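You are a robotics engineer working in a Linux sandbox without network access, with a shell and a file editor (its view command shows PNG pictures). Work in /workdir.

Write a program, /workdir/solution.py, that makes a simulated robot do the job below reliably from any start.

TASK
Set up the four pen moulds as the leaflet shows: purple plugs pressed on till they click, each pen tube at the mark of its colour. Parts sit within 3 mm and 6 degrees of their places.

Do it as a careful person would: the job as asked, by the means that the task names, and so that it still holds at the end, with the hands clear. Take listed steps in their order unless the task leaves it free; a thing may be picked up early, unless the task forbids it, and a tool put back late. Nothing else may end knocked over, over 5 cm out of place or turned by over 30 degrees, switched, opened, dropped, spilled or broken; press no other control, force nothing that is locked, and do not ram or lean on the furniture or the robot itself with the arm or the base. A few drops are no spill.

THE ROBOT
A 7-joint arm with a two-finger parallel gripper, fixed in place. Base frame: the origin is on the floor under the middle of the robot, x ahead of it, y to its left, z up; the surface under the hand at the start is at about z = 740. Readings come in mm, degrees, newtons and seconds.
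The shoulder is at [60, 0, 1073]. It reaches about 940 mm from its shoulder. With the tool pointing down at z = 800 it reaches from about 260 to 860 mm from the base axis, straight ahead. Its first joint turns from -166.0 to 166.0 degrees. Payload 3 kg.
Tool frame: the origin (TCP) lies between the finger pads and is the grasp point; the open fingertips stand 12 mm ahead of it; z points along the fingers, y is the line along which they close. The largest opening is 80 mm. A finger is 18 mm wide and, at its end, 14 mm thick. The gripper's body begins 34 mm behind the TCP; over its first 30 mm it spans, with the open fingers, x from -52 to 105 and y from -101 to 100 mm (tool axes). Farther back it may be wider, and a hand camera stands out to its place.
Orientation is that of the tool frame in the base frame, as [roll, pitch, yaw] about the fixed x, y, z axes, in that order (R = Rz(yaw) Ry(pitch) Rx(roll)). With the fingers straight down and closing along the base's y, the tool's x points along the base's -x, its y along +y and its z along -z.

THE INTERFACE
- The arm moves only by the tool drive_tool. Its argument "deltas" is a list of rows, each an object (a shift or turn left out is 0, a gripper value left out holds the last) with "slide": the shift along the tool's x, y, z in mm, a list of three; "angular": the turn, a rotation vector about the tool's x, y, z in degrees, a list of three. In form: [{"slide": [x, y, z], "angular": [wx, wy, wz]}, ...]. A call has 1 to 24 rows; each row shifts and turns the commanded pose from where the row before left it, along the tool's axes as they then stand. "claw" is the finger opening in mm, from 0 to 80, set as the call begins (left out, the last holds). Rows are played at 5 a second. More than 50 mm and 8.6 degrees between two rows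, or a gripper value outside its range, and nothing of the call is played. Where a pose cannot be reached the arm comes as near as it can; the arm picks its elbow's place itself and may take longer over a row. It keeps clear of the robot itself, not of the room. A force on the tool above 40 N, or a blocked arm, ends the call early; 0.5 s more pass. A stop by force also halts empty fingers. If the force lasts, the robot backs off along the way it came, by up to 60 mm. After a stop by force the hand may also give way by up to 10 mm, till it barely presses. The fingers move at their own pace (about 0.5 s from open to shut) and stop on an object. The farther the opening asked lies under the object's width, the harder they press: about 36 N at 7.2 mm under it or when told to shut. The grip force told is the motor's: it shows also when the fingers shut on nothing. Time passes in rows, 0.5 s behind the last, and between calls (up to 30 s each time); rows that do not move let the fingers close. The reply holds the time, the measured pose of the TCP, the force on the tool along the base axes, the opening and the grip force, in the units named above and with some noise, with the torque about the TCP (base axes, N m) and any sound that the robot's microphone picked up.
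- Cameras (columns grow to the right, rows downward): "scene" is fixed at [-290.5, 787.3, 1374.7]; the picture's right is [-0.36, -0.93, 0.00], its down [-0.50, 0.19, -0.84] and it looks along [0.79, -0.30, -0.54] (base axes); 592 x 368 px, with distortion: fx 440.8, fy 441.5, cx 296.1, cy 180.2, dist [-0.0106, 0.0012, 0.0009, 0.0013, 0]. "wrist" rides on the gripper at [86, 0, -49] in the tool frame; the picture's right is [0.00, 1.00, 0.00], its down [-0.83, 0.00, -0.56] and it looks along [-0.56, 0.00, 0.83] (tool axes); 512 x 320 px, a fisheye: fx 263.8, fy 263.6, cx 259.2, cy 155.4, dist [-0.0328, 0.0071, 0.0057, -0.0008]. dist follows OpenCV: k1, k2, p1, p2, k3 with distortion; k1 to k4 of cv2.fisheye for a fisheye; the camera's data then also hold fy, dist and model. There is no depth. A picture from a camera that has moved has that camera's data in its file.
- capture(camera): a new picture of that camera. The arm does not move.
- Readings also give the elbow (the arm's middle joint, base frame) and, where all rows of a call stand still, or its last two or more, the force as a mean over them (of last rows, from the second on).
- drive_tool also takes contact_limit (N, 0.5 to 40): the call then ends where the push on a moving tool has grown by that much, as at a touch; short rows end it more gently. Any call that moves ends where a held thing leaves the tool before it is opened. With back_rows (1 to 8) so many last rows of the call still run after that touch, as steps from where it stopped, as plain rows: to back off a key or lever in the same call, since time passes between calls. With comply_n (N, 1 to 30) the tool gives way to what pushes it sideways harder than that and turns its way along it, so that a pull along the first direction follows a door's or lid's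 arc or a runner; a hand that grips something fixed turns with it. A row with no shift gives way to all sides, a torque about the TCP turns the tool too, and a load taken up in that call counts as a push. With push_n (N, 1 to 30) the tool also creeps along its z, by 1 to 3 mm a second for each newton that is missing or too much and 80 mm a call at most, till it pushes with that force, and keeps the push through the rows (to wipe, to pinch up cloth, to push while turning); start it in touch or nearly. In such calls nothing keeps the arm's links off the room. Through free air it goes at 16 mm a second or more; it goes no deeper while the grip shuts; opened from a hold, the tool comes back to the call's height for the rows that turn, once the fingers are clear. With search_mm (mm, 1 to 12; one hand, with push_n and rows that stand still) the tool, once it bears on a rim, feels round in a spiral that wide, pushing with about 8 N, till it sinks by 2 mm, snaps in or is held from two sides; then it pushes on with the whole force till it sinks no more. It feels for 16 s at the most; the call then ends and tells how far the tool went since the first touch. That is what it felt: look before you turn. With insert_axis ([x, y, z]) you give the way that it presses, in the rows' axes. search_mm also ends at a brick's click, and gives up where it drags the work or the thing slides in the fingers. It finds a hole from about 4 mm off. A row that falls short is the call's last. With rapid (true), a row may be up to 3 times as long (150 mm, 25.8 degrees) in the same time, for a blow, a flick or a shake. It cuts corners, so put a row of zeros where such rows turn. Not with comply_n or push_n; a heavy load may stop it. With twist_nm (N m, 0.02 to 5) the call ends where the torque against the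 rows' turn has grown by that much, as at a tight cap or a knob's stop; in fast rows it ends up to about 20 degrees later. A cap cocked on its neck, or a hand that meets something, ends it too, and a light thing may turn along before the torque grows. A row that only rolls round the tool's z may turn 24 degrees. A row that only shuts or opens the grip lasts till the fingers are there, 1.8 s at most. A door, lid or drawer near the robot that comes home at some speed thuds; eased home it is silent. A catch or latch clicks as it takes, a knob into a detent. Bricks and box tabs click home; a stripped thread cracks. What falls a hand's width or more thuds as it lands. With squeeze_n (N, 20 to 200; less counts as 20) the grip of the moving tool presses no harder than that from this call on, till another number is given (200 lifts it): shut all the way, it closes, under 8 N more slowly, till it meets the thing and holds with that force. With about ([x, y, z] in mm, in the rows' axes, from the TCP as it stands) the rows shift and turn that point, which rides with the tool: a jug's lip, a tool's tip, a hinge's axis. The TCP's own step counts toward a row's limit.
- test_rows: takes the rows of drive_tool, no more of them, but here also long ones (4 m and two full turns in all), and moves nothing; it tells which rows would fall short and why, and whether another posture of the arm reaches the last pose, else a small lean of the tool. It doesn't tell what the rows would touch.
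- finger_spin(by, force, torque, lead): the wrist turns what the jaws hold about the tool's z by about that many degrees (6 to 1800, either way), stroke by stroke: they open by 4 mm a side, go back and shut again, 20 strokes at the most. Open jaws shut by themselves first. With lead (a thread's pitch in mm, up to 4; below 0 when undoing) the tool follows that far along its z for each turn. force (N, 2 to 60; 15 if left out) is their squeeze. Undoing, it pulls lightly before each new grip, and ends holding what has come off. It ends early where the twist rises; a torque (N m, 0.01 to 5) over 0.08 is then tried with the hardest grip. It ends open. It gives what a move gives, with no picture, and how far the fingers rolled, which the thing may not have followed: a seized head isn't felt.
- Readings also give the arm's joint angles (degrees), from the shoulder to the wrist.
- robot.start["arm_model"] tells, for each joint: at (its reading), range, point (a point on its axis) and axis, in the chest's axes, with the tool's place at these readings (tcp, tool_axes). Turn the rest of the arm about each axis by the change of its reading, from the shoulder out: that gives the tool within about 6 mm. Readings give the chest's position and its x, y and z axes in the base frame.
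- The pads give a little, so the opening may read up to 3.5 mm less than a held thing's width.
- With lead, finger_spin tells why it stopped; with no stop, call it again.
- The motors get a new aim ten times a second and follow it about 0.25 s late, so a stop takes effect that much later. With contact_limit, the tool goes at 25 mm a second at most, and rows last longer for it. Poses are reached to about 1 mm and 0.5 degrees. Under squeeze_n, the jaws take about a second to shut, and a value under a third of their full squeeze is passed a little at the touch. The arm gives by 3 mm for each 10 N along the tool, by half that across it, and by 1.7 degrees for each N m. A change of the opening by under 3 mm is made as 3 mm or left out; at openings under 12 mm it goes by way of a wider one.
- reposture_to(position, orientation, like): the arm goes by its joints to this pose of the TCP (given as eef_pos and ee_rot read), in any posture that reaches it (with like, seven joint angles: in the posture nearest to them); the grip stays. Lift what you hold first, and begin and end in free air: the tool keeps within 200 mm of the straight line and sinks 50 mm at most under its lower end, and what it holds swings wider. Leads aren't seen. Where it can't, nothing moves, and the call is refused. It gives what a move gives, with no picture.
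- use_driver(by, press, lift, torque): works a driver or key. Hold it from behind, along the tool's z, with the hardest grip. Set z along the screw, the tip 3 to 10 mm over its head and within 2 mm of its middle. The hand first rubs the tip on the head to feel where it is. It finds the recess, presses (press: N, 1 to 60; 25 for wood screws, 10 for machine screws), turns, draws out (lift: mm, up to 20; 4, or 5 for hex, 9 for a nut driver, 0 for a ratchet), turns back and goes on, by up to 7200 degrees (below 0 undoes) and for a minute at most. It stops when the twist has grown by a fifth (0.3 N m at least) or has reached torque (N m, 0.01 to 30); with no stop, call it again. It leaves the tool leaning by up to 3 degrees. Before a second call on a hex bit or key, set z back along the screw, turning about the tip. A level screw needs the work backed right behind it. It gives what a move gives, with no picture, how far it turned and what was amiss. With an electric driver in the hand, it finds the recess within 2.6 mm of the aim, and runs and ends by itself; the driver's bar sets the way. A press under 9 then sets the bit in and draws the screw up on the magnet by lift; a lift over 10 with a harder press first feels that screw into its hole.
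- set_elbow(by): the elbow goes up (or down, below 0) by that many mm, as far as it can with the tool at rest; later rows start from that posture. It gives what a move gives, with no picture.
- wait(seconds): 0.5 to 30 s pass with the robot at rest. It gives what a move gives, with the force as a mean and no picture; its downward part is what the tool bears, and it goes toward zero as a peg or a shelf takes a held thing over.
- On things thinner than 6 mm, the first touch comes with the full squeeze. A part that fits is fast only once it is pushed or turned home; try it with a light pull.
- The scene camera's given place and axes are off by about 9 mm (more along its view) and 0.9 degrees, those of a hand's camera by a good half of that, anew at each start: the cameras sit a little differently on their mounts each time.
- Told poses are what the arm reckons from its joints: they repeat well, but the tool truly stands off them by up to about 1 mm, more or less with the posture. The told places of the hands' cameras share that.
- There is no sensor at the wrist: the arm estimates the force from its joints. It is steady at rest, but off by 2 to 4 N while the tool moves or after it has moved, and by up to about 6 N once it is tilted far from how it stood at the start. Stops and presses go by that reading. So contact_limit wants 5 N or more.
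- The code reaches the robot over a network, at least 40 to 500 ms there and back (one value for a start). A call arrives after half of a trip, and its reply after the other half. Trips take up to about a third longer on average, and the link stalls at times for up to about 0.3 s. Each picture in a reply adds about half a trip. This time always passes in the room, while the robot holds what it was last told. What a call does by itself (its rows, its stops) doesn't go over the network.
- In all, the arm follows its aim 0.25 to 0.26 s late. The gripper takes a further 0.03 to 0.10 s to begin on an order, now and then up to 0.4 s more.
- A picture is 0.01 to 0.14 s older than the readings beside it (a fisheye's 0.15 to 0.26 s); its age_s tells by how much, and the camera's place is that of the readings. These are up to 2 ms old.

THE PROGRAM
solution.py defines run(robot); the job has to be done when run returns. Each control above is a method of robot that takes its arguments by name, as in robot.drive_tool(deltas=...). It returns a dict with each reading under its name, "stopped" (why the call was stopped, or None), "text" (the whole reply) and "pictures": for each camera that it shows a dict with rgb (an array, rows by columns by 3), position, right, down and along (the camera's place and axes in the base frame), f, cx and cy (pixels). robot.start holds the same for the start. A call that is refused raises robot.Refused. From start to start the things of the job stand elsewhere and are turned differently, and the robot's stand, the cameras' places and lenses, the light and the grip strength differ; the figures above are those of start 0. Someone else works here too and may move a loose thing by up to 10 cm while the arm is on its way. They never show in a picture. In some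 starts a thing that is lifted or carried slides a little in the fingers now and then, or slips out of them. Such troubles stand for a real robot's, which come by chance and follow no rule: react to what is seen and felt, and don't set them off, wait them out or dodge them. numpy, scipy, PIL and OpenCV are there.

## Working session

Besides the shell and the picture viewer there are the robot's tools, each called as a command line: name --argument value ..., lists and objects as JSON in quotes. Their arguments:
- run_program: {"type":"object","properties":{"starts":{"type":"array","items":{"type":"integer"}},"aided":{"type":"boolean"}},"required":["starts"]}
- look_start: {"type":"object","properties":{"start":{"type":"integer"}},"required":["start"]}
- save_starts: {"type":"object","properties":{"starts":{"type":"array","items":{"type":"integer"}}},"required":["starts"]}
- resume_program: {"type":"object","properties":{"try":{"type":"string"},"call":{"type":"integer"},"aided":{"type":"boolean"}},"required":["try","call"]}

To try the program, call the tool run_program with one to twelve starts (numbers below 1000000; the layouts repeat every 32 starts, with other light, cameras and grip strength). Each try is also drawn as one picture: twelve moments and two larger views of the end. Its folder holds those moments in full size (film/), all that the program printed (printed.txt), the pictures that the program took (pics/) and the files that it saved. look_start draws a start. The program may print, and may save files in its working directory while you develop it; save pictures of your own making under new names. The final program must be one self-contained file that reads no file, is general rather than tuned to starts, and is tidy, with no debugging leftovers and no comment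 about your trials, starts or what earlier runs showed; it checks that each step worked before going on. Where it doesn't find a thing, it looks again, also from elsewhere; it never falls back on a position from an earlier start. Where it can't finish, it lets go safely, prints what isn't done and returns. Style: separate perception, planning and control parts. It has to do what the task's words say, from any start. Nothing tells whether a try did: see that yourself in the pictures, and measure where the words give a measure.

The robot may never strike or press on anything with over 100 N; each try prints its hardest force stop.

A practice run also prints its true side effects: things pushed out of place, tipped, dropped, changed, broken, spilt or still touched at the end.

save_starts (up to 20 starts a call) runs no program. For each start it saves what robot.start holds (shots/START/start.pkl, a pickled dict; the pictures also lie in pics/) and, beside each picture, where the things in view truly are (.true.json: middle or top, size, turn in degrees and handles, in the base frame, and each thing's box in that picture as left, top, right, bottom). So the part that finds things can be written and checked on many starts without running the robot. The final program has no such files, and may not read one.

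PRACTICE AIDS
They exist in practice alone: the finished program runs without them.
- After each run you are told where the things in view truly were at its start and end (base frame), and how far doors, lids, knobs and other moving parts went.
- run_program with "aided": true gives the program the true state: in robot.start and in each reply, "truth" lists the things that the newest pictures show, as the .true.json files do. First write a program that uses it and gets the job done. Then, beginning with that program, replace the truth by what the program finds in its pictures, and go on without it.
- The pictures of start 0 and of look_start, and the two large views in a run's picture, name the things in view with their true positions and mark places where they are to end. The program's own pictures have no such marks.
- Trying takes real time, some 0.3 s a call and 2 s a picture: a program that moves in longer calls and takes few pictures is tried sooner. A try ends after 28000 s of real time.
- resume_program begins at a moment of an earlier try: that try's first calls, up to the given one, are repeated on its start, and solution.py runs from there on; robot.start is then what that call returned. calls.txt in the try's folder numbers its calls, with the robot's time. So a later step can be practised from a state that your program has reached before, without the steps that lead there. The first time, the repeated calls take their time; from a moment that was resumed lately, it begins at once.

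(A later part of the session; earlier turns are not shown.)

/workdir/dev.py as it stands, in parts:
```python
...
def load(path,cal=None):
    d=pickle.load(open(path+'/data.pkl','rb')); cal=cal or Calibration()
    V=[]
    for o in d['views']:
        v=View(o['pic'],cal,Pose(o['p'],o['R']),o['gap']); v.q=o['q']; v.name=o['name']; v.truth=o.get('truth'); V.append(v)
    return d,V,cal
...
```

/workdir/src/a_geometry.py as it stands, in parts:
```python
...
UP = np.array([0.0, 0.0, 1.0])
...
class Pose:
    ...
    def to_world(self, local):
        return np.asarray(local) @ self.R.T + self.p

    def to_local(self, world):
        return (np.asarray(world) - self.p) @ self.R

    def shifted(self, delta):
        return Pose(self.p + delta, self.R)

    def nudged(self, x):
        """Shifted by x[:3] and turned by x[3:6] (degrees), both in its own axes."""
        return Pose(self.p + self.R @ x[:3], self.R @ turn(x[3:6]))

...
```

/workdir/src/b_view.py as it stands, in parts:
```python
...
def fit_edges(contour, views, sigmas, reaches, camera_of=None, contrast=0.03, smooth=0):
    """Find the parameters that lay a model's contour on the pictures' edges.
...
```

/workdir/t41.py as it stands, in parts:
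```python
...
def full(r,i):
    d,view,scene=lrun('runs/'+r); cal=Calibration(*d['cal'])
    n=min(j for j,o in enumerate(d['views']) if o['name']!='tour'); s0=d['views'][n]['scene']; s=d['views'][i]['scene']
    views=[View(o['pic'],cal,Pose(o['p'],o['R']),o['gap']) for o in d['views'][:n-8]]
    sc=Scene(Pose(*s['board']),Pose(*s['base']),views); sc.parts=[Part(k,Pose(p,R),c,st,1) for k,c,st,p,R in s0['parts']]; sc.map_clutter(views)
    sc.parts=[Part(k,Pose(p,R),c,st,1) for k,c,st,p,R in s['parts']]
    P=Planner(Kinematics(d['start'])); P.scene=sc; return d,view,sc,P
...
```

```bash
cd /workdir; for f in t41.py t52.py t71.py t72.py t73.py t74.py resume.py dev.py ed.py dbg.py build.py; do echo "## $f"; cat $f; done
```

```text
## t41.py
# replay logged planning situations with the present planner
from dev import *
def full(r,i):
    d,view,scene=lrun('runs/'+r); cal=Calibration(*d['cal'])
    n=min(j for j,o in enumerate(d['views']) if o['name']!='tour'); s0=d['views'][n]['scene']; s=d['views'][i]['scene']
    views=[View(o['pic'],cal,Pose(o['p'],o['R']),o['gap']) for o in d['views'][:n-8]]
    sc=Scene(Pose(*s['board']),Pose(*s['base']),views); sc.parts=[Part(k,Pose(p,R),c,st,1) for k,c,st,p,R in s0['parts']]; sc.map_clutter(views)
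    sc.parts=[Part(k,Pose(p,R),c,st,1) for k,c,st,p,R in s['parts']]
    P=Planner(Kinematics(d['start'])); P.scene=sc; return d,view,sc,P
def tell(T):
    if T is None: return None
    if isinstance(T,Nudge): return 'NUDGE %s %s cost %.1f'%(T.part,T.shift,T.cost)
    return '%s tilt %d at %s -> %s slant %d lean %d/%d cost %.1f+%.1f+%.1f'%(T.part,T.part.tilt,T.part.pose.p[:2],T.station,T.grip.slant,angle_between(T.pick.pose.axis,-UP),angle_between(T.place.pose.axis,-UP),T.grip.cost,T.pick.cost,T.place.cost)
if __name__=='__main__':
    for a in sys.argv[1:]:
        r,i=a.split(':'); d,view,sc,P=full(r,int(i)); kind=ORDER[sc.layers()]; t=time.time()
        print(a,tell(P.next_task([p for p in sc.loose() if p.kind==kind])),'%.0fs'%(time.time()-t))
## t52.py
# offline: random drops near the base; does the planner get them mounted (with predicted outcomes)?
import os; os.environ['OMP_NUM_THREADS']='1'; os.environ['OPENBLAS_NUM_THREADS']='1'
from dev import *
cv2.setNumThreads(1)
runs=['020_start2','023_start13','023_start23','020_start9','020_start16','023_start31','018_start5','023_start10','020_start17']
cache={}
def base_scene(r):
    if r not in cache:
        d=pickle.load(open('runs/%s/data.pkl'%r,'rb')); cal=Calibration(*d['cal'])
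        n=min(j for j,o in enumerate(d['views']) if o['name']!='tour'); s=d['views'][n]['scene']
        views=[View(o['pic'],cal,Pose(o['p'],o['R']),o['gap']) for o in d['views'][:n-8]]
        sc=Scene(Pose(*s['board']),Pose(*s['base']),views); sc.parts=[Part(k,Pose(p,R),c,st,1) for k,c,st,p,R in s['parts']]; sc.map_clutter(views)
        for v in views: v.cache={}
        cache[r]=(d['start'],sc,s['parts'])
    return cache[r]
def make(seed):
    rng=np.random.default_rng(seed); r=runs[seed%len(runs)]; start,sc,parts=base_scene(r)
    P=Planner(Kinematics(start)); P.scene=sc
    kind=ORDER[rng.integers(4)]; st=int(rng.integers(4)); L=ORDER.index(kind)
    sc.parts=[Part(k,Pose(p,R),c,None,1) for k,c,_,p,R in parts if ORDER.index(k)>L]
    sc.parts+=[Part(k,sc.seat(k,s),s if k=='tube' else None,s) for k in ORDER[:L+1] for s in range(4) if (k,s)!=(kind,st)]
    while True:
        tilt=rng.choice({'plug':[0,120,120],'tube':[90],'stopper':[0,91,91,180],'sleeve':[90]}[kind])
        R=turn(rng.uniform(0,360)*UP)@turn([0,tilt,0]); p=sc.board.to_world([rng.uniform(105,280),rng.uniform(-480,480),0]); S=SHAPES[kind]
        p=sc.settled(S,p,R); part=Part(kind,Pose(p,R),st if kind=='tube' else None,None,1)
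        pts=part.pose.to_world(S.surface(3.)); g=sc.ground(pts)
        if (pts[:,2]<g-0.7).any() or any(o.shape.holds(o.pose.to_local(pts),0.5).any() for o in sc.parts): continue
        if abs(sc.ground(p)-pts[:,2].min())>2 or not(WORK_AREA[0][0]<sc.board.to_local(p)[0]<360): continue
        if cv2.erode(sc.clutter,np.ones((3,3)))[sc.room.index(pts)].max()>0: continue
        if sc.fixtures[sc.grid.index(pts)].any() and p[2]<sc.board.p[2]+12+S.radius-3: continue
        break
    sc.parts.append(part); return r,sc,P,part,st,tilt
for seed in (eval(sys.argv[1]) if __name__=='__main__' else ()):
    r,sc,P,part,st,tilt=make(seed); p,R,kind=part.pose.p,part.pose.R,part.kind; b=sc.board.to_local(p); hist=[]; t=time.time()
    for i in range(7):
        T=P.next_task([part])
        if T is None: hist.append('NONE'); break
        if isinstance(T,Nudge):
            hist.append('nudge%d'%np.linalg.norm(T.shift)); q=T.part; e=q.pose.shifted(T.shift); e.p=sc.settled(q.shape,e.p,e.R); q.pose=e
        elif T.station is None:
            q=T.part; hist.append('move' if q is part else 'unblock'); e=T.place.pose@T.grip.held; q.moves+=1
            tl=angle_between(e.axis,UP); rest=(0 if tl<50 else 120) if q.kind=='plug' else min(RESTING_TILTS[q.kind],key=lambda x:abs(x-tl))
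            R2=turn(np.degrees(np.arctan2(e.axis[1],e.axis[0]))*UP)@turn([0,rest,0]); q.pose=Pose(sc.settled(q.shape,e.p,R2),R2)
        else: hist.append('mount%.1f'%T.cost); break
    else: hist.append('LOOP')
    print(seed,r[4:],kind,st,'tilt',tilt,'board xy',b[:2].round(),'z%.0f'%b[2],'hd %d'%np.degrees(np.arctan2(*(sc.board.R.T@R[:,2])[1::-1])),'r%d'%np.hypot(*p[:2]),' '.join(hist),'%.0fs'%(time.time()-t),flush=True)
## t71.py
# crops round a world point in all views of a range: picture | evidence | known
from dev import *
from t41 import full
d,view,sc,_=full(sys.argv[1],eval(sys.argv[4])[0]); P=np.array(eval(sys.argv[2]),float); layer=int(sys.argv[3]); ims=[]
for i in eval(sys.argv[4]):
    v=view(i)
    if v.trust(P)<0.15 or not v.sees(P): continue
    e,k=sc.evidence(v)
    im=show(v,np.zeros((0,3)),s=2); ev=cv2.resize((np.dstack([1-k[...,layer],e[...,layer],e[...,layer]])*255).astype('uint8'),None,fx=2,fy=2)
    a,b=crop(im,v,P,60,2,210),crop(ev,v,P,60,2,210); cv2.putText(a,'%d %.1f'%(i,v.trust(P)),(4,16),0,.5,(0,0,255),1); ims+=[a,b]
print(sc.board.to_local(P))
grid(ims[:24],6)
## t72.py
from t41 import *
d,view,sc,P=full('028_start77',84)
edge=(sc.clutter>0)&~ndimage.binary_erosion(sc.clutter>0)
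pts=sc.room.points(-BOARD_HEIGHT)[edge]
ims=[]
for i in (84,86,87,140):
    v=view(i); im=show(v,pts,s=2); ims.append(cv2.resize(im,(640,400),interpolation=cv2.INTER_AREA))
c=np.clip((sc.clutter-sc.table)*2+60*(sc.clutter>0),0,255).astype('uint8')[80:][::-1,::-1]
ims.append(cv2.resize(np.dstack([c]*3),None,fx=2,fy=2,interpolation=cv2.INTER_NEAREST))
grid(ims,2)
## t73.py
from t41 import *
d,view,sc,P=full('028_start77',84); T=np.array([525,659,748.])
part=min(sc.loose(),key=lambda p:np.linalg.norm(p.pose.p-[539,563,747]))
pose,s=find_again(sc,[view(i) for i in (85,86,87)],part,130.); print('locate',pose.p-T,s,pose.axis)
d,view,sc,P=full('028_start77',132)
for a,b in ((132,143),(132,151),(151,170),(170,189)):
    V=[view(i) for i in range(a,b)]
    print(a,b,[(p.kind,p.pose.p.round(),round(p.score,2)) for p in find_loose(sc,V,'stopper',None,4,sc.mounted())])
## t74.py
from fromp import *
from t41 import tell
P,view,sc,PL=rebuild('027_start69',69)
sl=[p for p in sc.parts if p.kind=='sleeve']
sc.parts=[Part(k,sc.seat(k,s),s if k=='tube' else None,s) for k in ORDER[:3] for s in range(4) if (k,s)!=('stopper',3)]+sl
part=Part('stopper',Pose(sc.board.to_world([215,-275,-4]),turn([0,90,0]))); sc.parts.append(part)
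V=[view(i) for i in (86,87,88)]
part.pose,part.score=find_again(sc,V,part,130.); print(sc.board.to_local(part.pose.p),part.pose.axis@sc.board.R,part.score,np.hypot(*part.pose.p[:2]))
sc.map_clutter([view(i) for i in range(89,100)])
t=time.time(); print(tell(PL.next_task([part])),time.time()-t)
pickle.dump(dict(board=(sc.board.p,sc.board.R),part=(part.pose.p,part.pose.R)),open('/tmp/69.pkl','wb'))
edge=(sc.clutter>0)&~ndimage.binary_erosion(sc.clutter>0)
pts=sc.room.points(-BOARD_HEIGHT)[edge]
ims=[]
for i in (86,87,96,149):
    v=view(i); im=show(v,pts,s=2); im=show(v,part.shape.contour(part.pose,v.camera.p)[0][::3],(0,0,255),im,s=2); ims.append(cv2.resize(im,(640,400),interpolation=cv2.INTER_AREA))
grid(ims,2)
## resume.py
#!/usr/bin/env python3
"usage: resume.py run view_index  -> builds a solution.py that restores the job's state as it was at that view; prints the call"
import sys,pickle,subprocess
run,i=sys.argv[1],int(sys.argv[2])
d=pickle.load(open('runs/%s/data.pkl'%run,'rb'))
open('/tmp/_res.py','w').write('''
_d=pickle.load(open('/workdir/runs/%s/data.pkl','rb')); _s=_d['views'][%d]['scene']
_ji=Job.__init__
def _jinit(job,robot):
    now=robot.start; robot.start=_d['start']; _ji(job,robot)
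    job.arm._read(robot.wait(seconds=0.5)); job.arm.aim=job.arm.pose
    job.arm.calibration=cal=Calibration(*_d['cal'])
    n=min(j for j,o in enumerate(_d['views']) if o['name']!='tour')
    views=[View(o['pic'],cal,Pose(o['p'],o['R']),o['gap']) for o in _d['views'][:n-8]]
    sc=Scene(Pose(*_s['board']),Pose(*_s['base']),views)
    s0=_d['views'][n]['scene']
    sc.parts=[Part(k,Pose(p,R),c,st,1) for k,c,st,p,R in s0['parts']]; sc.map_clutter(views)
    sc.parts=[Part(k,Pose(p,R),c,st,1) for k,c,st,p,R in _s['parts']]
    job.planner.scene=sc; job.reviewed=sc.layers()
Job.__init__=_jinit
'''%(run,i))
open('/tmp/_both.py','w').write(open('dbg.py').read()+open('/tmp/_res.py').read()+(open(sys.argv[3]).read() if len(sys.argv)>3 else ''))
subprocess.run(['python3','build.py','/tmp/_both.py'])
print('call',d['views'][i]['call'])
## dev.py
import pickle,glob,json,sys,time,os
_src=''.join(open(f).read() for f in sorted(glob.glob('/workdir/src/*.py')))
open('/tmp/_all.py','w').write(_src)
exec(compile(_src,'/tmp/_all.py','exec'))
np.set_printoptions(precision=2,suppress=True,linewidth=170)
def show(view,pts,col=(0,255,0),im=None,s=2,g=1.0):
    if im is None: im=cv2.resize(np.clip(view.rgb[:,:,::-1]*g,0,255).astype('uint8'),None,fx=s,fy=s,interpolation=cv2.INTER_CUBIC)
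    for u in view.project(pts):
        if abs(u).max()<2000: cv2.circle(im,tuple(int(v) for v in np.round(((u+.5)*s-.5)*16)),10,col,-1,cv2.LINE_AA,4)
    return im
def grid(ims,cols,out='/workdir/v/a.png'):
    h=max(i.shape[0] for i in ims);w=max(i.shape[1] for i in ims)
    M=np.zeros(((len(ims)+cols-1)//cols*h,cols*w,3),np.uint8)
    for k,i in enumerate(ims): M[k//cols*h:k//cols*h+i.shape[0],k%cols*w:k%cols*w+i.shape[1]]=i
    cv2.imwrite(out,M)
def crop(im,view,p,half,s=2,size=300):
    u=(view.project(np.array(p))+.5)*s; r=int(half*view.scale_at(np.array(p))*s)
    return cv2.resize(cv2.getRectSubPix(im,(2*r,2*r),(float(u[0]),float(u[1]))),(size,size),interpolation=cv2.INTER_CUBIC)
def load(path,cal=None):
    d=pickle.load(open(path+'/data.pkl','rb')); cal=cal or Calibration()
    V=[]
    for o in d['views']:
        v=View(o['pic'],cal,Pose(o['p'],o['R']),o['gap']); v.q=o['q']; v.name=o['name']; v.truth=o.get('truth'); V.append(v)
    return d,V,cal
RUNS={int(r.split('start')[1]):r for r in sorted(glob.glob('/workdir/runs/00[78]_start*'))}
def lcal(n):
    m,w,B,M=pickle.load(open('/workdir/cal.pkl','rb'))[n]
    d,V,cal=load(RUNS[n],Calibration(m.copy(),w)); return d,V,Pose(*B),Pose(*M)
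def lrun(path):
    if isinstance(path,int): path=sorted(glob.glob('/workdir/runs/*_start%d'%path))[-1]
    d=pickle.load(open(path+'/data.pkl','rb')); cal=Calibration(*d['cal'])
    def view(i):
        o=d['views'][i]; v=View(o['pic'],cal,Pose(o['p'],o['R']),o['gap']); v.o=o; v.n=i
        v.grip=o['grip'] and Grip(o['grip'][0],Pose(*o['grip'][1:3]),o['grip'][3]); return v
    def scene(i):
        s=d['views'][i]['scene']; sc=Scene.__new__(Scene); sc.board=Pose(*s['board']); sc.base=Pose(*s['base'])
        sc.parts=[Part(k,Pose(p,R),c,st,1) for k,c,st,p,R in s['parts']]; sc.grid=Grid(sc.board,-BOARD_HALF,BOARD_HALF+1,2.0)
        un=lambda b:np.unpackbits(b)[:np.prod(sc.grid.shape)].reshape(sc.grid.shape).astype(bool)
        sc.blocks,sc.fixtures=un(s['blocks']),un(s['fixtures']); sc.room=Grid(sc.board,(-460,-800),(520,800),5.0); sc.clutter=np.zeros(sc.room.shape,np.float32); return sc
    return d,view,scene
NAME={'plug':'foot plug','tube':'pen tube','stopper':'top stopper','sleeve':'clear sleeve'}
def redo(r):
    "re-run the first survey of a run offline"
    d=pickle.load(open(r+'/data.pkl','rb')); V=d['views']; cal=Calibration()
    n=min(j for j,o in enumerate(V) if o['name']!='tour') if V[0]['name']=='tour' else len(V)
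    views=[View(o['pic'],cal,Pose(o['p'],o['R']),o['gap']) for o in V[:n]]
    s=V[n]['scene']; k=next(j for j in range(n) if np.linalg.norm(V[j]['p'][:2]-s['base'][0][:2])<200 and j>=9 and abs(np.linalg.norm(np.cross(views[j].told.axis,s['base'][0]-views[j].told.p)))<45 and j>=n-8)
    sw,cl=views[:k],views[k:]; board=find_board(sw,752.); base,fit=calibrate(find_base(board,sw),cl,sw)
    sc=Scene(fit_board(board,sw)[0],base,sw)
    T={}
    for o in V[:n]:
        for t in o['truth'] or []: T[t['name'],tuple(np.round(np.array(t['centre'])/8))]=t
    return d,sc,sw,cl,list(T.values())
## ed.py
def sub(f,a,b,n=1):
    f='/workdir/src/'+f if not f.startswith('/') else f
    s=open(f).read(); assert s.count(a)>=1,(f,a); assert n==0 or s.count(a)==n,(f,a,s.count(a)); open(f,'w').write(s.replace(a,b))
def block(f,a,b,new):
    f='/workdir/src/'+f; s=open(f).read(); i=s.index(a); j=s.index(b,i) if b else len(s); open(f,'w').write(s[:i]+new+s[j:])
## dbg.py
import pickle, time, traceback
_L=open('log.txt','w'); _V=[]; _S={}
np.set_printoptions(precision=1,suppress=True,linewidth=200)
def note(*a):
    print('%5.0f'%_S.get('t',0),'c%d'%_S.get('calls',0),*a,file=_L,flush=True)
def _wrap(owner,name,after=None,before=None):
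    f=getattr(owner,name) if owner else globals()[name]
    def g(*a,**k):
        if before: before(*a,**k)
        r=f(*a,**k)
        if after: after(r,*a,**k)
        return r
    if owner: setattr(owner,name,g)
    else: globals()[name]=g
class _Rob:
    def __init__(s,r): s.r=r; s.start=r.start; s.Refused=r.Refused
    def __getattr__(s,n):
        def f(**k):
            _S['calls']=_S.get('calls',0)+1
            x=getattr(s.r,n)(**k); _S['t']=x.get('time_s',_S.get('t',0))
            if n=='capture': _S['pic']=x['pictures']; _S['truth']=x.get('truth')
            if n=='reposture_to': note('REPOSTURE')
            if n=='set_elbow': note('   elbow',round(k['by']),np.array(x['joint angles']).round())
            if x.get('stopped') and 'as much as was asked' not in x['stopped']: note('   stopped:',x['stopped'][:250],x.get('wrist_force'),x.get('finger_gap'))
            for l in x['text'].splitlines():
                if l.startswith('heard'): note('   ',l,x.get('wrist_force'))
            return x
        return f
NAME={'plug':'foot plug','tube':'pen tube','stopper':'top stopper','sleeve':'clear sleeve'}
def _true(kind,p):
    T=[t for t in _S.get('truth') or [] if t['name']==NAME[kind]]
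    if not T: return ''
    t=min(T,key=lambda t:np.linalg.norm(t['centre']-p)); return 'err %s tilt %s'%(p-t['centre'],t['tilt'])
def _inhand(S,h,v):
    kind=[k for k in SHAPES if SHAPES[k] is S][0]; w=v.tool@h
    T=[t for t in _S.get('truth') or [] if t['name']==NAME[kind]]
    if not T: return ''
    t=min(T,key=lambda t:np.linalg.norm(t['centre']-w.p)); e=v.tool.to_local(np.array(t['centre'],float))-h.p; a=angle_between(w.axis,UP)
    da=min(abs(t['tilt']-a),abs(180-t['tilt']-a))
    if np.linalg.norm(e)>45: return kind
    return '%s true %s tilt %d/%d %s'%(kind,e,t['tilt'],a,'OFF' if np.linalg.norm(e)>3 or da>4 else '')
def _snap(sc): return sc and dict(board=(sc.board.p,sc.board.R),base=(sc.base.p,sc.base.R),parts=[(p.kind,p.colour,p.station,p.pose.p,p.pose.R) for p in sc.parts],blocks=np.packbits(sc.blocks),fixtures=np.packbits(sc.fixtures))
def _look(v,arm):
    pic=dict(_S['pic']['wrist']); v.n=len(_V); g=arm.grip
    _V.append(dict(name=traceback.extract_stack()[-3].name,pic=pic,p=arm.pose.p,R=arm.pose.R,gap=arm.gap,q=arm.joints,truth=_S['truth'],grip=g and (g.kind,g.held.p,g.held.R,g.width),scene=_snap(arm.planner.scene),call=_S['calls']))
_wrap(Arm,'look',_look)
def _trav(r,arm,goal,j,**k):
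    d=np.abs(arm.joints-j).max()
    if d>35: note('   posture',j.round(),arm.joints.round())
_wrap(Arm,'travel',_trav)
_wrap(Arm,'settle',lambda r,arm,g,*a:note('   settle',arm.pose.p-g.p,'aim',arm.aim.p-g.p))
_wrap(Arm,'feel',lambda r,arm,g,**k:note('   feel',arm.pose.p-g.p,'F',arm.force,'ang %.1f'%arm.pose.apart(g)[1]))
_wrap(Arm,'push',lambda r,arm,ax,d,m,idle:note('   push went %.1f'%((_S['p0']-arm.pose.p)@ax),'side',(arm.pose.p-_S['p0'])[:2],'F',arm.force-idle),lambda arm,*a:_S.update(p0=arm.pose.p))
_wrap(Arm,'close_on',lambda r,arm,g:note('   gap',arm.gap))
_lean=lambda r:angle_between(r.pose.axis,-UP)
_wrap(Planner,'next_task',lambda T,P,parts,near:note('TASK',T and ('NUDGE %s by %s cost %.1f'%(T.part,T.shift,T.cost)) if isinstance(T,Nudge) or T is None else '%s tilt %d at %s r%d -> %s slant %d lean %d/%d cost %.1f+%.1f+%.1f open %d'%(T.part,T.part.tilt,P.scene.board.to_local(T.part.pose.p)[:2].round(),np.hypot(*T.part.pose.p[:2]),T.station,T.grip.slant,_lean(T.pick),_lean(T.place),T.grip.cost,T.pick.cost,T.place.cost,T.pick.opening)))
_wrap(None,'find_again',lambda r,sc,V,part,*a:note('   again v%d'%V[-1].n,part,'%.2f'%r[1],r[0].p-part.pose.p,'tilt %.0f'%angle_between(r[0].axis,UP),_true(part.kind,r[0].p)))
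_wrap(None,'slide_in_hand',lambda r,S,h,v,q:note('   held v%d'%v.n,r and 'SLID %.1f'%r if r is not None else 'SWUNG','gap',v.gap,_inhand(S,h,v)))
_wrap(None,'fit_base',lambda r,B,V,*a,**k:note('   base v%d'%V[-1].n,r[1].x[:6],'%.2f'%r[1].support,r[1].count))
_wrap(None,'height_over_seat',lambda r,sc,V,p:note('   height v%d'%V[-1].n,p.kind,p.station,r if r is None else round(r,1),len(V)))
_wrap(None,'find_all_loose',lambda r,sc,V:note('STOCK v%d'%V[-1].n,' '.join('%s%.2f'%(p.kind[:2],p.score) for p in r)))
_wrap(Hand,'reseat',before=lambda h,p,x:note('RESEAT',p,x))
_ti=Trouble.__init__
def _tinit(s,m): note('TROUBLE',m); _ti(s,m)
Trouble.__init__=_tinit
_run=run
def run(robot):
    t=time.time(); _J=[]
    _wrap(Job,'work',before=lambda j:_J.append(j))
    try: _run(_Rob(robot))
    except Exception: note(traceback.format_exc()); print(traceback.format_exc()[-600:])
    finally:
        c=_J[0].arm.calibration
        pickle.dump(dict(views=_V,start=robot.start,cal=(c.mount,c.white)),open('data.pkl','wb'))
        print('real %.0fs cpu %.0fs sim %.0fs calls %d pics %d'%(time.time()-t,time.process_time(),_S.get('t',0),_S['calls'],len(_V)))
## build.py
import glob,sys
src=''.join(open(f).read() for f in sorted(glob.glob('/workdir/src/*.py')))
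for f in sys.argv[1:]: src+='\n\n'+open(f).read()
open('/workdir/solution.py','w').write(src)
compile(src,'solution.py','exec')
```

```bash
cd /workdir && cat src/h_arm.py src/e_kin.py; ls runs | tr '\n' ' '
```

```text
# ======================================================================================================
# Control: the arm
# ======================================================================================================

TOUCH = 6.0         # N: the least push that the arm can tell from its own friction
EMPTY_GAP = 3.5


class Trouble(Exception):
    """A step did not work; the job looks again and decides what to do."""


class Arm:
    """Drives the tool to poses in the base frame and keeps the latest readings."""

    def __init__(self, robot, planner):
        self.robot, self.planner, self.calibration = robot, planner, Calibration()
        self.grip, self.clicks = None, 0
        self._read(robot.start)
        self.aim = self.pose
        self.camera = self.pose.inverse() @ View(robot.start["pictures"]["wrist"], self.calibration).told

    def _read(self, reply):
        self.pose = Pose(np.array(reply["eef_pos"], float),
                         Rotation.from_euler("xyz", reply["ee_rot"], degrees=True).as_matrix())
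        self.force = np.array(reply["wrist_force"], float)
        self.gap = float(reply["finger_gap"])
        self.joints = np.array(reply["joint angles"], float)
        self.elbow = np.array(reply["elbow"], float)
        self.stopped = reply.get("stopped")
        self.clicks += any(line.startswith("heard") and ("snap" in line or "click" in line)
                           for line in reply["text"].splitlines())
        if self.grip and self.gap < EMPTY_GAP:
            self.grip, self.aim = None, self.pose
            raise Trouble("the part has slipped out of the fingers")

    def _call(self, control, **arguments):
        try:
            self._read(control(**arguments))
        except self.robot.Refused as refusal:
            raise Trouble("the arm finds no way there") from refusal

    @property
    def outline(self):
        return self.grip.outline if self.grip else hand_points(0.0, 80.0)

    def _rows(self, poses, pace):
        rows, last = [], self.aim
        for pose in poses:
            count = int(max(np.array(last.apart(pose)) / (pace, 8.0))) + 1
            stops = [last.toward(pose, i / count) for i in range(count + 1)]
            rows += [({"slide": a.to_local(b.p).tolist(), "angular": rotvec_of(a.R.T @ b.R).tolist()}, b)
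                     for a, b in zip(stops, stops[1:])]
            last = pose
        return rows

    def move(self, *poses, pace=45.0, still=0, **options):
        """Drive through the poses, `pace` mm a row at most. False if the robot stopped early."""
        poses = poses or (self.aim,)
        rows = self._rows(poses, pace) + [({"slide": [0, 0, 0]}, poses[-1])] * still
        for i in range(0, len(rows), 24):
            deltas, stops = zip(*rows[i:i + 24])
            self._call(self.robot.drive_tool, deltas=list(deltas), **options)
            if self.stopped:
                self.aim = self._stopping_place((self.aim,) + stops)
                return False
            self.aim = stops[-1]
        return True

    def _stopping_place(self, stops):
        """After a stop the robot aims at the place on its way that the tool has got to."""
        places = []
        for a, b in zip(stops, stops[1:]):
            way = b.p - a.p
            places.append(a.toward(b, np.clip((self.pose.p - a.p) @ way / (way @ way + 1e-9), -10, 1)))
        place = min(places, key=lambda place: sum(place.apart(self.pose)))
        return place if place.near(self.pose, 3.0, 2.0) else self.pose

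    def feel(self, goal, pace=2.0):
        """Creep toward a pose till something is touched. True if it got there."""
        return self.move(goal, pace=pace, contact_limit=TOUCH)

    def lower(self, goal):
        """Go to a pose near things, where nothing should be in the way."""
        if not self.move(goal, pace=10.0, contact_limit=1.5 * TOUCH):
            raise Trouble("the hand was stopped on its way down")

    def settle(self, goal):
        """Like `lower`, but making up for what the arm falls short by."""
        self.lower(goal)
        for _ in range(2):
            if not self.pose.near(goal, 1.0, 0.9):
                self.aim = self.aim.toward(self.pose, 0.7)
                self.move(goal, pace=5.0, still=1)
        if not self.pose.near(goal, 3.0, 2.0):
            raise Trouble("the arm does not reach")

    def push(self, axis, depth, most, idle):
        """Push against `axis` in small steps, giving way sideways, till the tool is `depth` lower, the force
        has grown from `idle` by `most`, or something clicks."""
        end, clicks = self.pose.p @ axis - depth, self.clicks
        for _ in range(int(depth / 2 + most / 4) + 2):
            force = self.force - idle
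            if self.clicks > clicks or force @ axis > most or self.pose.p @ axis < end:
                break
            side = force - (force @ axis) * axis
            give = 0.12 * side * (np.linalg.norm(side) > 4)
            if not self.move(self.aim.shifted(give - 2 * axis), still=2):
                break

    def ease_off(self, axis):
        """Stop pushing, without moving the tool."""
        ahead = (self.pose.p - self.aim.p) @ axis
        if ahead > 1.5:
            self.move(self.aim.shifted(ahead * axis), pace=5.0)

    def rise(self):
        """Go straight up to travelling height."""
        if not self.pose.near(self.aim, 3.0, 2.0):
            self.aim = self.pose
        top = self.planner.raised(self.aim, self.outline, self.joints)
        height = top.p[2] - self.aim.p[2]
        if height > 2:
            self.move(*(self.aim.shifted(min(z, height) * UP) for z in (4, 10, 20, 35, height)), pace=25.0)

    def travel(self, goal, joints, **options):
        """Go up and across to a pose at travelling height, in about that posture."""
        self.rise()
        route = self.planner.route(self.joints, joints, self.outline)
        self.move(*route, goal, pace=25.0 if self.grip else 45.0, **options)
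        if not self.pose.near(goal, 4.0, 3.0):
            self._reposture(goal, joints)
        sag = self.planner.kinematics.forward(joints)[2][0, 3, 2] - self.elbow[2]
        if sag > 30:
            self._call(self.robot.set_elbow, by=float(sag))
        self.aim = self.aim.toward(self.pose, 0.25 if self.pose.near(goal, 1.5, 1.0) else 1.0)

    def _reposture(self, goal, joints):
        self.aim = self.pose
        self.move(self.planner.raised(self.aim, self.outline).shifted(60 * UP))
        self._call(self.robot.reposture_to, position=(goal.p + 60 * UP).tolist(), like=joints.tolist(),
                   orientation=Rotation.from_matrix(goal.R).as_euler("xyz", degrees=True).tolist())
        self.aim = self.pose
        if not self.move(goal):
            raise Trouble("the arm does not reach")

    def close_on(self, grip):
        """Shut the fingers. True if they hold something of the grip's width."""
        self.move(claw=0, still=3)
        self.grip = grip if grip.least_gap < self.gap < grip.width + 2 else None
        return self.grip is not None

    def open_to(self, opening):
        self.grip = None
        self.move(claw=float(opening), still=2)

    def looking_at(self, point, heading, lean, distance):
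        """The pose of the tool from which the hand's camera has a point in the middle of its picture."""
        R = hand_axes(heading, lean)
        return Pose(point - R @ (self.camera.p + distance * self.camera.axis), R)

    def look(self):
        """A picture from the hand's camera, with the arm at rest."""
        self._call(self.robot.wait, seconds=0.5)
        return View(self.robot.capture(camera="wrist")["pictures"]["wrist"], self.calibration, self.pose, self.gap)


# ======================================================================================================
# Planning: the arm's kinematics
# ======================================================================================================

# Balls that cover the wrist and the forearm: their places along the sixth joint's axis and toward the elbow.
ARM_BALLS = np.array([(0, 0), (85, 0), (85, 60), (75, 130), (40, 200), (0, 260), (0, 330)], float)
ARM_RADII = np.array([58.0, 60.0, 48.0, 46.0, 60.0, 64.0, 70.0])


class Kinematics:
    """Forward and inverse kinematics for many poses at once, from the robot's own arm model."""

    ELBOW_STRAIGHT = 30.0

    def __init__(self, start):
        model = start["arm_model"]
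        chest = Pose(np.array(start["chest position"], float), np.array(start["chest axes"], float).T)
        self.at = np.array(model["at"], float)
        self.points = chest.to_world(model["point"])
        self.axes = unit(np.array(model["axis"]) @ chest.R.T)
        self.tool = Pose(chest.to_world(model["tcp"]),
                         Rotation.from_euler("xyz", start["ee_rot"], degrees=True).as_matrix())
        self.low, self.high = (np.array(model["range"], float) + (5, -5)).T
        self.low[3] = max(self.low[3], self.ELBOW_STRAIGHT)

    def forward(self, q):
        """TCP positions and axes, and each joint's point and axis, for rows of joint angles."""
        q = np.atleast_2d(q)
        R, t = np.tile(np.eye(3), (len(q), 1, 1)), np.zeros((len(q), 3))
        points, axes = [], []
        for i in range(7):
            points.append(R @ self.points[i] + t)
            axes.append(R @ self.axes[i])
            R = R @ turn((q[:, i] - self.at[i])[:, None] * self.axes[i])
            t = points[-1] - R @ self.points[i]
        return R @ self.tool.p + t, R @ self.tool.R, np.stack(points, 1), np.stack(axes, 1)

    def balls(self, q):
        """The middles of the arm's balls, for rows of joint angles."""
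        _, _, pivots, axes = self.forward(q)
        return pivots[:, 5, None] + ARM_BALLS[:, :1] * axes[:, 5, None] - ARM_BALLS[:, 1:] * axes[:, 4, None]

    def solve(self, poses, seed=None, elbow_up=True):
        """Joint angles for each pose, and whether they reach it."""
        p, R = np.array([pose.p for pose in poses]), np.array([pose.R for pose in poses])
        q = self._seed(p, R) if seed is None else np.array(np.broadcast_to(seed, (len(p), 7)))
        for step in range(40):
            tcp, axes, pivots, spins = self.forward(q)
            error = np.hstack([(p - tcp) / 300, np.radians(rotvec_of(R @ axes.transpose(0, 2, 1)))])
            J = np.concatenate([np.cross(spins, tcp[:, None] - pivots) / 300, spins], 2).transpose(0, 2, 1)
            room = np.minimum(q - self.low, self.high - q)
            ease = np.clip(room / 15, 0.05, 1)
            inverse = ease[:, :, None] * J.transpose(0, 2, 1) @ np.linalg.inv(
                (J * ease[:, None]) @ J.transpose(0, 2, 1) + 2e-3 * np.eye(6))
            wish = np.radians(np.clip(1 - room / 25, 0, 1) * np.sign((self.low + self.high) / 2 - q) * 4)
            wish[:, 2] -= 0.15 * np.radians(q[:, 2])
            wish *= elbow_up and step < 28
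            move = np.degrees(wish + (inverse @ (error - (J @ wish[..., None])[..., 0])[..., None])[..., 0])
            q = np.clip(q + move / np.maximum(np.abs(move).max(1, keepdims=True) / 20, 1), self.low, self.high)
        return q, np.linalg.norm(error, axis=1) < 0.004

    def strain(self, q):
        """A cost for joints that are near the ends of their ranges."""
        return 0.5 * (np.clip(1 - np.minimum(q - self.low, self.high - q) / 20, 0, 1) ** 2).sum(1)

    def _seed(self, p, R):
        bearing = np.degrees(np.arctan2(p[:, 1], p[:, 0]))
        upright = np.array([frame_along(-r[:, 2]).T @ r[:, 0] for r in R])
        heading = np.degrees(np.arctan2(-upright[:, 1], -upright[:, 0]))
        centre = (self.low[6] + self.high[6]) / 2
        q = np.tile([0.0, 25, 0, 110, 0, 45, 0], (len(p), 1))
        q[:, 0] = bearing
        q[:, 6] = np.clip((bearing - heading - centre + 180) % 360 - 180 + centre, self.low[6], self.high[6])
        return q
002_start1 004_start1 005_start25 006_start9 007_start10 007_start25 007_start8 008_start1 008_start13 008_start16 008_start19 008_start2 008_start20 008_start27 008_start30 008_start31 008_start7 009_start25 010_start25 011_start30 012_start25 013_start19 013_start30 013_start8 014_start19 015_start19 016_start0 016_start19 016_start3 016_start30 016_start6 016_start7 017_start6 018_start11 018_start3 018_start4 018_start5 018_start6 018_start7 019_start7 020_start1 020_start10 020_start12 020_start13 020_start14 020_start15 020_start16 020_start17 020_start18 020_start2 020_start20 020_start9 021_start13 022_start10 023_start10 023_start13 023_start21 023_start22 023_start23 023_start24 023_start26 023_start27 023_start28 023_start29 023_start31 024_start29 024_start32 024_start33 024_start34 024_start35 024_start36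 024_start37 024_start38 024_start39 024_start40 024_start41 024_start44 025_start42 025_start43 025_start45 025_start46 025_start47 025_start48 025_start49 025_start50 025_start51 025_start52 025_start53 025_start54 026_start54 026_start55 026_start56 026_start57 026_start58 026_start59 026_start60 026_start61 026_start62 026_start63 026_start64 026_start65 027_start66 027_start67 027_start68 027_start69 027_start70 027_start71 027_start72 027_start73 027_start74 027_start75 027_start76 027_start77 028_start69 028_start77 
```

```bash
cd /workdir && python3 t72.py; cp v/a.png v/b.png; python3 t71.py 028_start77 "(525,659,748)" 5 "range(84,150)"
```

```text
[181.7   87.34  -3.65]
```

View /workdir/v/b.png

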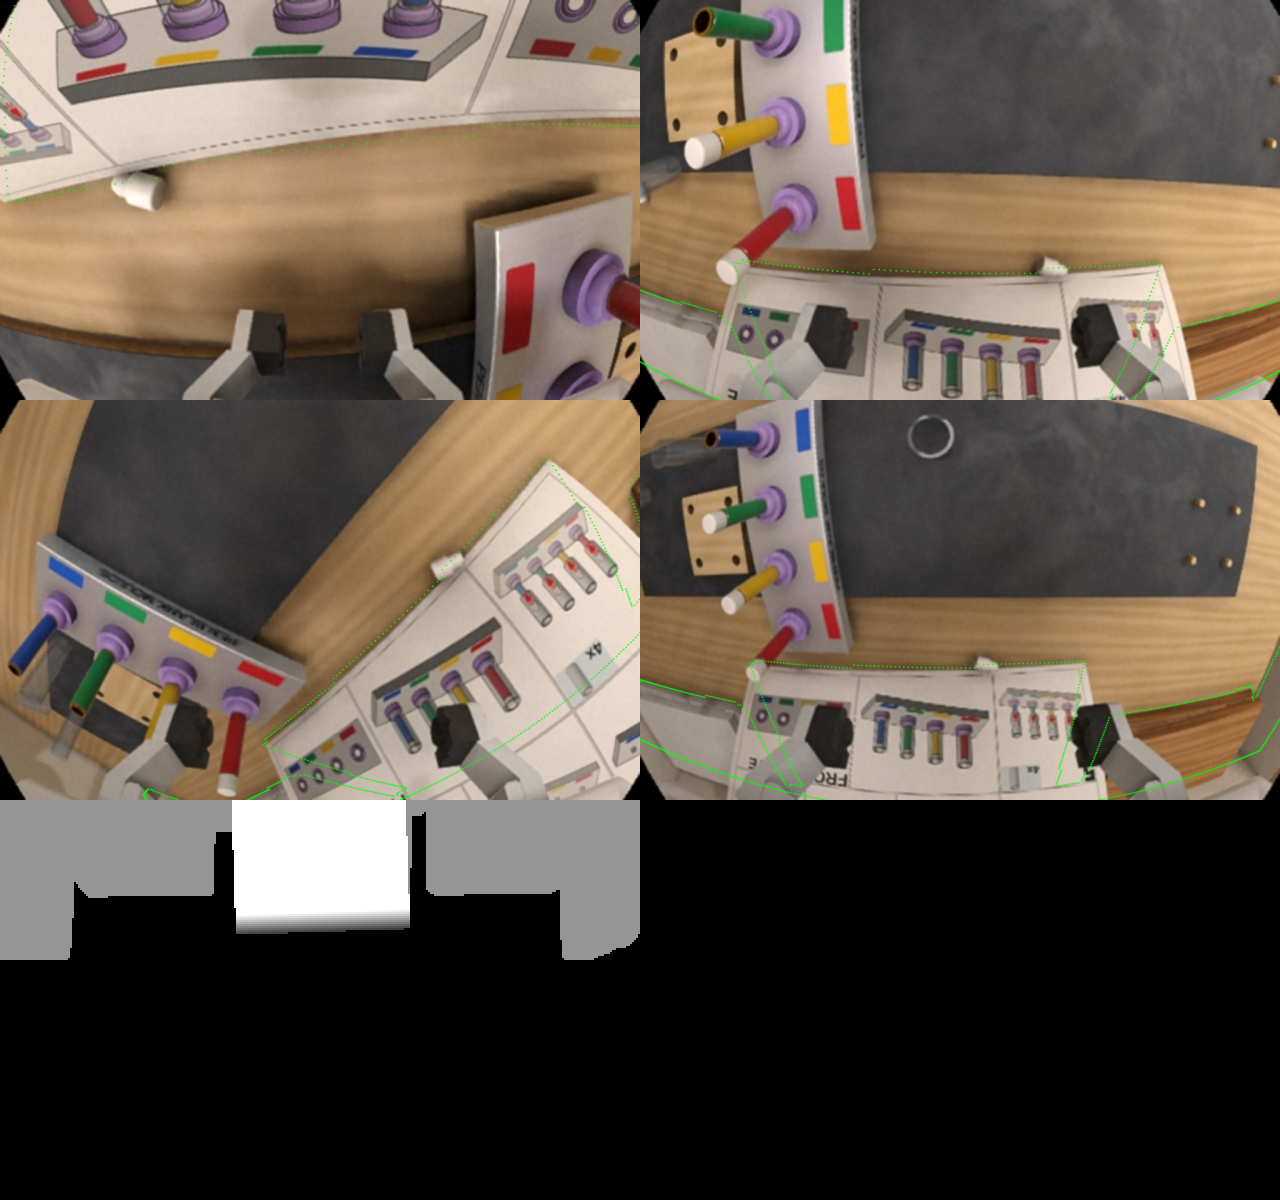

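View /workdir/v/a.png

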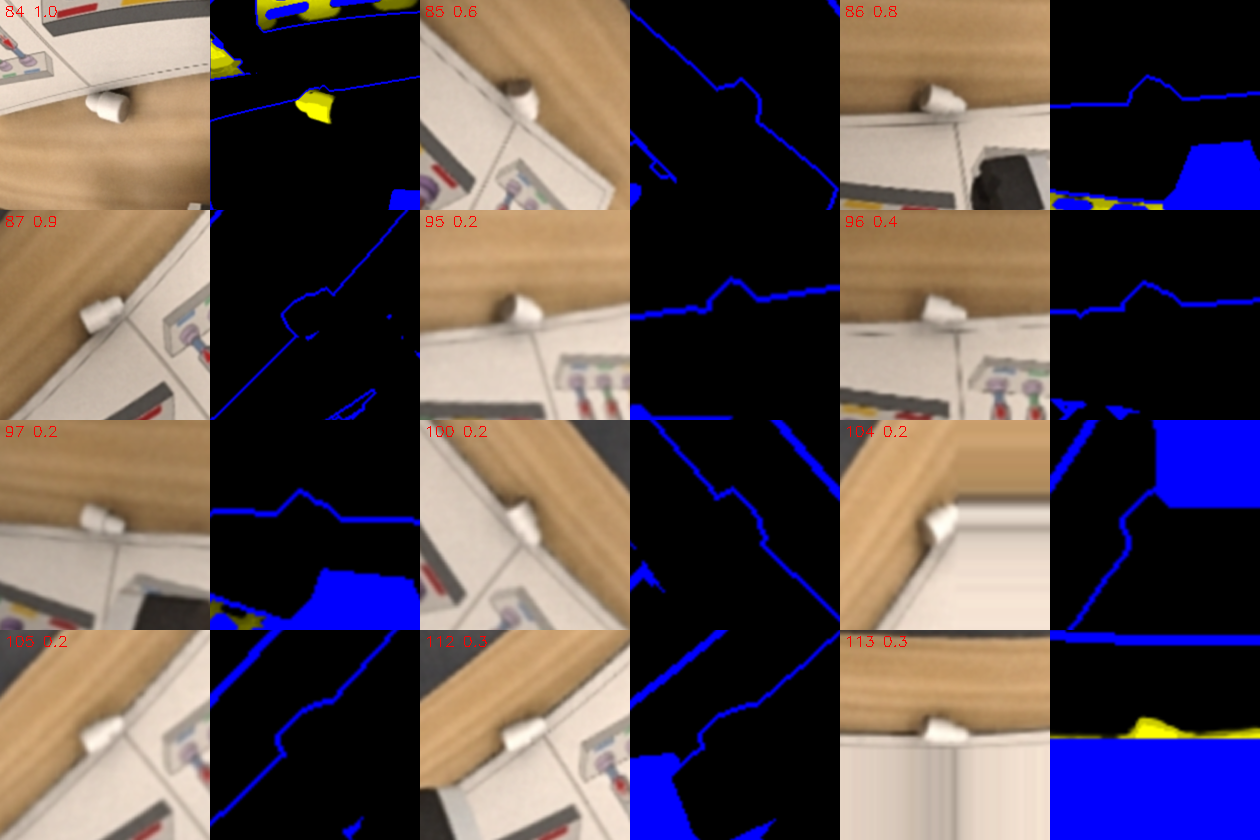

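```bash
cd /workdir && cat > t77.py <<'EOF'
import os; os.environ['OMP_NUM_THREADS']='1'; os.environ['OPENBLAS_NUM_THREADS']='1'
from t41 import *
import dev
cv2.setNumThreads(1)
_fl=find_leaflet; G={}
def spy(g,f): G['r']=_fl(g,f); return G['r']
dev.find_leaflet=spy
for r in sys.argv[1:]:
    d=pickle.load(open('runs/%s/data.pkl'%r,'rb')); n=min(j for j,o in enumerate(d['views']) if o['name']!='tour')
    d,view,sc,P=full(r,n); V=[view(i) for i in range(n-8)]; foot,m=G['r']; foot=foot.shifted(-12*UP)
    def model(x):
        ys=np.linspace(-200,200,50); s=np.linspace(8,140,16); up=np.array([np.sin(np.radians(28+x[6])),0,np.cos(np.radians(28+x[6]))]); h=210+x[7]
        pts=np.vstack([np.c_[0*ys,ys,0*ys]]+[np.outer(s,up)+(0,k*h,0) for k in (-1,1)]); tan=np.vstack([np.tile([0,1.,0],(50,1)),np.tile(up,(32,1))])
        F=foot.nudged(x[:6]); return F.to_world(pts),tan@F.R.T
    def contour(x,v,full):
        p,t=model(x); return p,t,np.linalg.norm(p-v.camera.p,axis=1)<480
    fit=fit_edges(contour,V,(4,4,2,0,0,1,4,3),(7,5,3,2,2),contrast=0.1)
    f2=fit_edges(contour,V,(4,4,2,0,0,1,0,0),(7,5,3,2,2),contrast=0.1)
    print(r[4:],'%.2f'%m,sc.board.to_local(foot.p).round()[:2],fit.x[[0,1,2,5,6,7]].round(1),'%.2f'%fit.support,fit.count,'|',f2.x[[0,1,2,5]].round(1),'%.2f'%f2.support,flush=True)
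EOF
(python3 t77.py $(ls runs | grep -E '^026') > /tmp/a.txt &  python3 t77.py $(ls runs | grep -E '^025') 028_start77 > /tmp/b.txt; wait); cat /tmp/a.txt /tmp/b.txt
```

```text
start54 0.94 [270.  15.] [ 1.7  2.6  1.6 -0.1 -0.7  0.5] 0.86 120 | [ 2.1  2.2  1.2 -0.2] 0.84
start55 0.94 [190. -25.] [-1.5  1.   2.7 -0.2  1.1  0.4] 0.90 222 | [-0.5  0.7  1.2 -0.2] 0.87
start56 0.94 [250.  20.] [-4.8  3.3  5.  -0.1  2.   0.6] 0.87 340 | [-4.4  3.1  4.7 -0.2] 0.87
start57 0.92 [190.  -5.] [ 0.7  1.2  2.9 -0.7  0.9  0.4] 0.88 227 | [ 1.2  1.   2.3 -0.8] 0.86
start58 0.94 [225.  20.] [-0.9 -0.3  2.4  0.4 -0.5  0.4] 0.88 179 | [-0.7 -0.6  2.1  0.3] 0.85
start59 0.94 [240.  20.] [-0.7 -1.1  1.9  0.5 -1.   0.1] 0.90 157 | [-1.2 -1.1  2.6  0.5] 0.90
start60 0.93 [265.  10.] [-2.3  1.6  1.8  0.1  0.8  0.5] 0.92 137 | [-1.6  1.6  1.   0.1] 0.92
start61 0.93 [290.  15.] [-1.5 -3.7  3.2 -0.1 -1.3  0.5] 0.81 156 | [-1.3 -3.9  3.  -0.1] 0.80
start62 0.92 [200.  40.] [-2.9 -2.3  2.2 -0.3  0.4  0.3] 0.91 193 | [-2.7 -2.4  1.8 -0.3] 0.91
start63 0.92 [205.  -0.] [ 0.8 -1.1  3.1  0.4 -0.7  0.2] 0.85 213 | [ 0.4 -1.2  3.6  0.4] 0.86
start64 0.93 [300.  15.] [ 1.  -0.3  0.9  0.4  0.1  1. ] 0.89 104 | [-0.5 -0.5  2.3  0.4] 0.86
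start65 0.93 [245.  30.] [ 0.8 -1.3  2.7 -0.3  0.4  0.4] 0.91 131 | [ 0.9 -1.6  2.5 -0.3] 0.91
start42 0.94 [245.  25.] [-3.4 -3.2  4.4 -0.2  2.1  0.2] 0.92 402 | [-2.8 -3.5  3.8 -0.2] 0.91
start43 0.93 [230. -35.] [0.8 5.5 2.  0.2 0.7 0.7] 0.85 172 | [1.1 4.9 1.6 0.2] 0.80
start45 0.94 [195. -10.] [-0.9  4.   2.4  0.1 -0.7  0.2] 0.83 223 | [-1.3  3.9  3.   0.1] 0.84
start46 0.91 [275. -25.] [-0.2 -2.6  2.3  0.4  0.3  0.4] 0.83 132 | [-0.4 -2.4  2.5  0.4] 0.82
start47 0.92 [235.  45.] [ 0.6  0.5  3.  -0.6  0.4  0.3] 0.92 161 | [ 0.9  0.3  2.7 -0.6] 0.92
start48 0.95 [210.   5.] [-0.3  0.3  2.7 -0.1  0.8  0.6] 0.88 191 | [-0.3 -0.2  2.6 -0.1] 0.85
start49 0.94 [220. -40.] [-1.   0.6  2.8 -0.1  0.9  0.3] 0.85 222 | [-0.7  0.5  2.4 -0.1] 0.85
start50 0.92 [215.  10.] [ 1.1  1.9  2.3 -0.2 -0.3  0.2] 0.90 160 | [ 1.3  1.8  2.1 -0.2] 0.90
start51 0.93 [230. -15.] [-1.9  1.4  3.5 -0.3  1.8  0.4] 0.83 184 | [-1.5  1.2  3.  -0.3] 0.80
start52 0.92 [270.  25.] [ 3.1 -0.9  2.  -0.4 -0.7  0.6] 0.85 130 | [ 3.  -1.4  2.1 -0.4] 0.84
start53 0.93 [255. -20.] [-1.2  0.2  2.   0.4  0.7  0.4] 0.89 135 | [-0.7  0.2  1.5  0.4] 0.87
start54 0.94 [270.  15.] [ 1.8  2.6  1.3 -0.2 -1.7  0.6] 0.86 120 | [ 2.3  2.   0.9 -0.2] 0.83
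start77 0.94 [195. -10.] [-1.2  4.2  2.8  0.2  0.6  0.2] 0.89 229 | [-1.   4.2  2.5  0.2] 0.88
```

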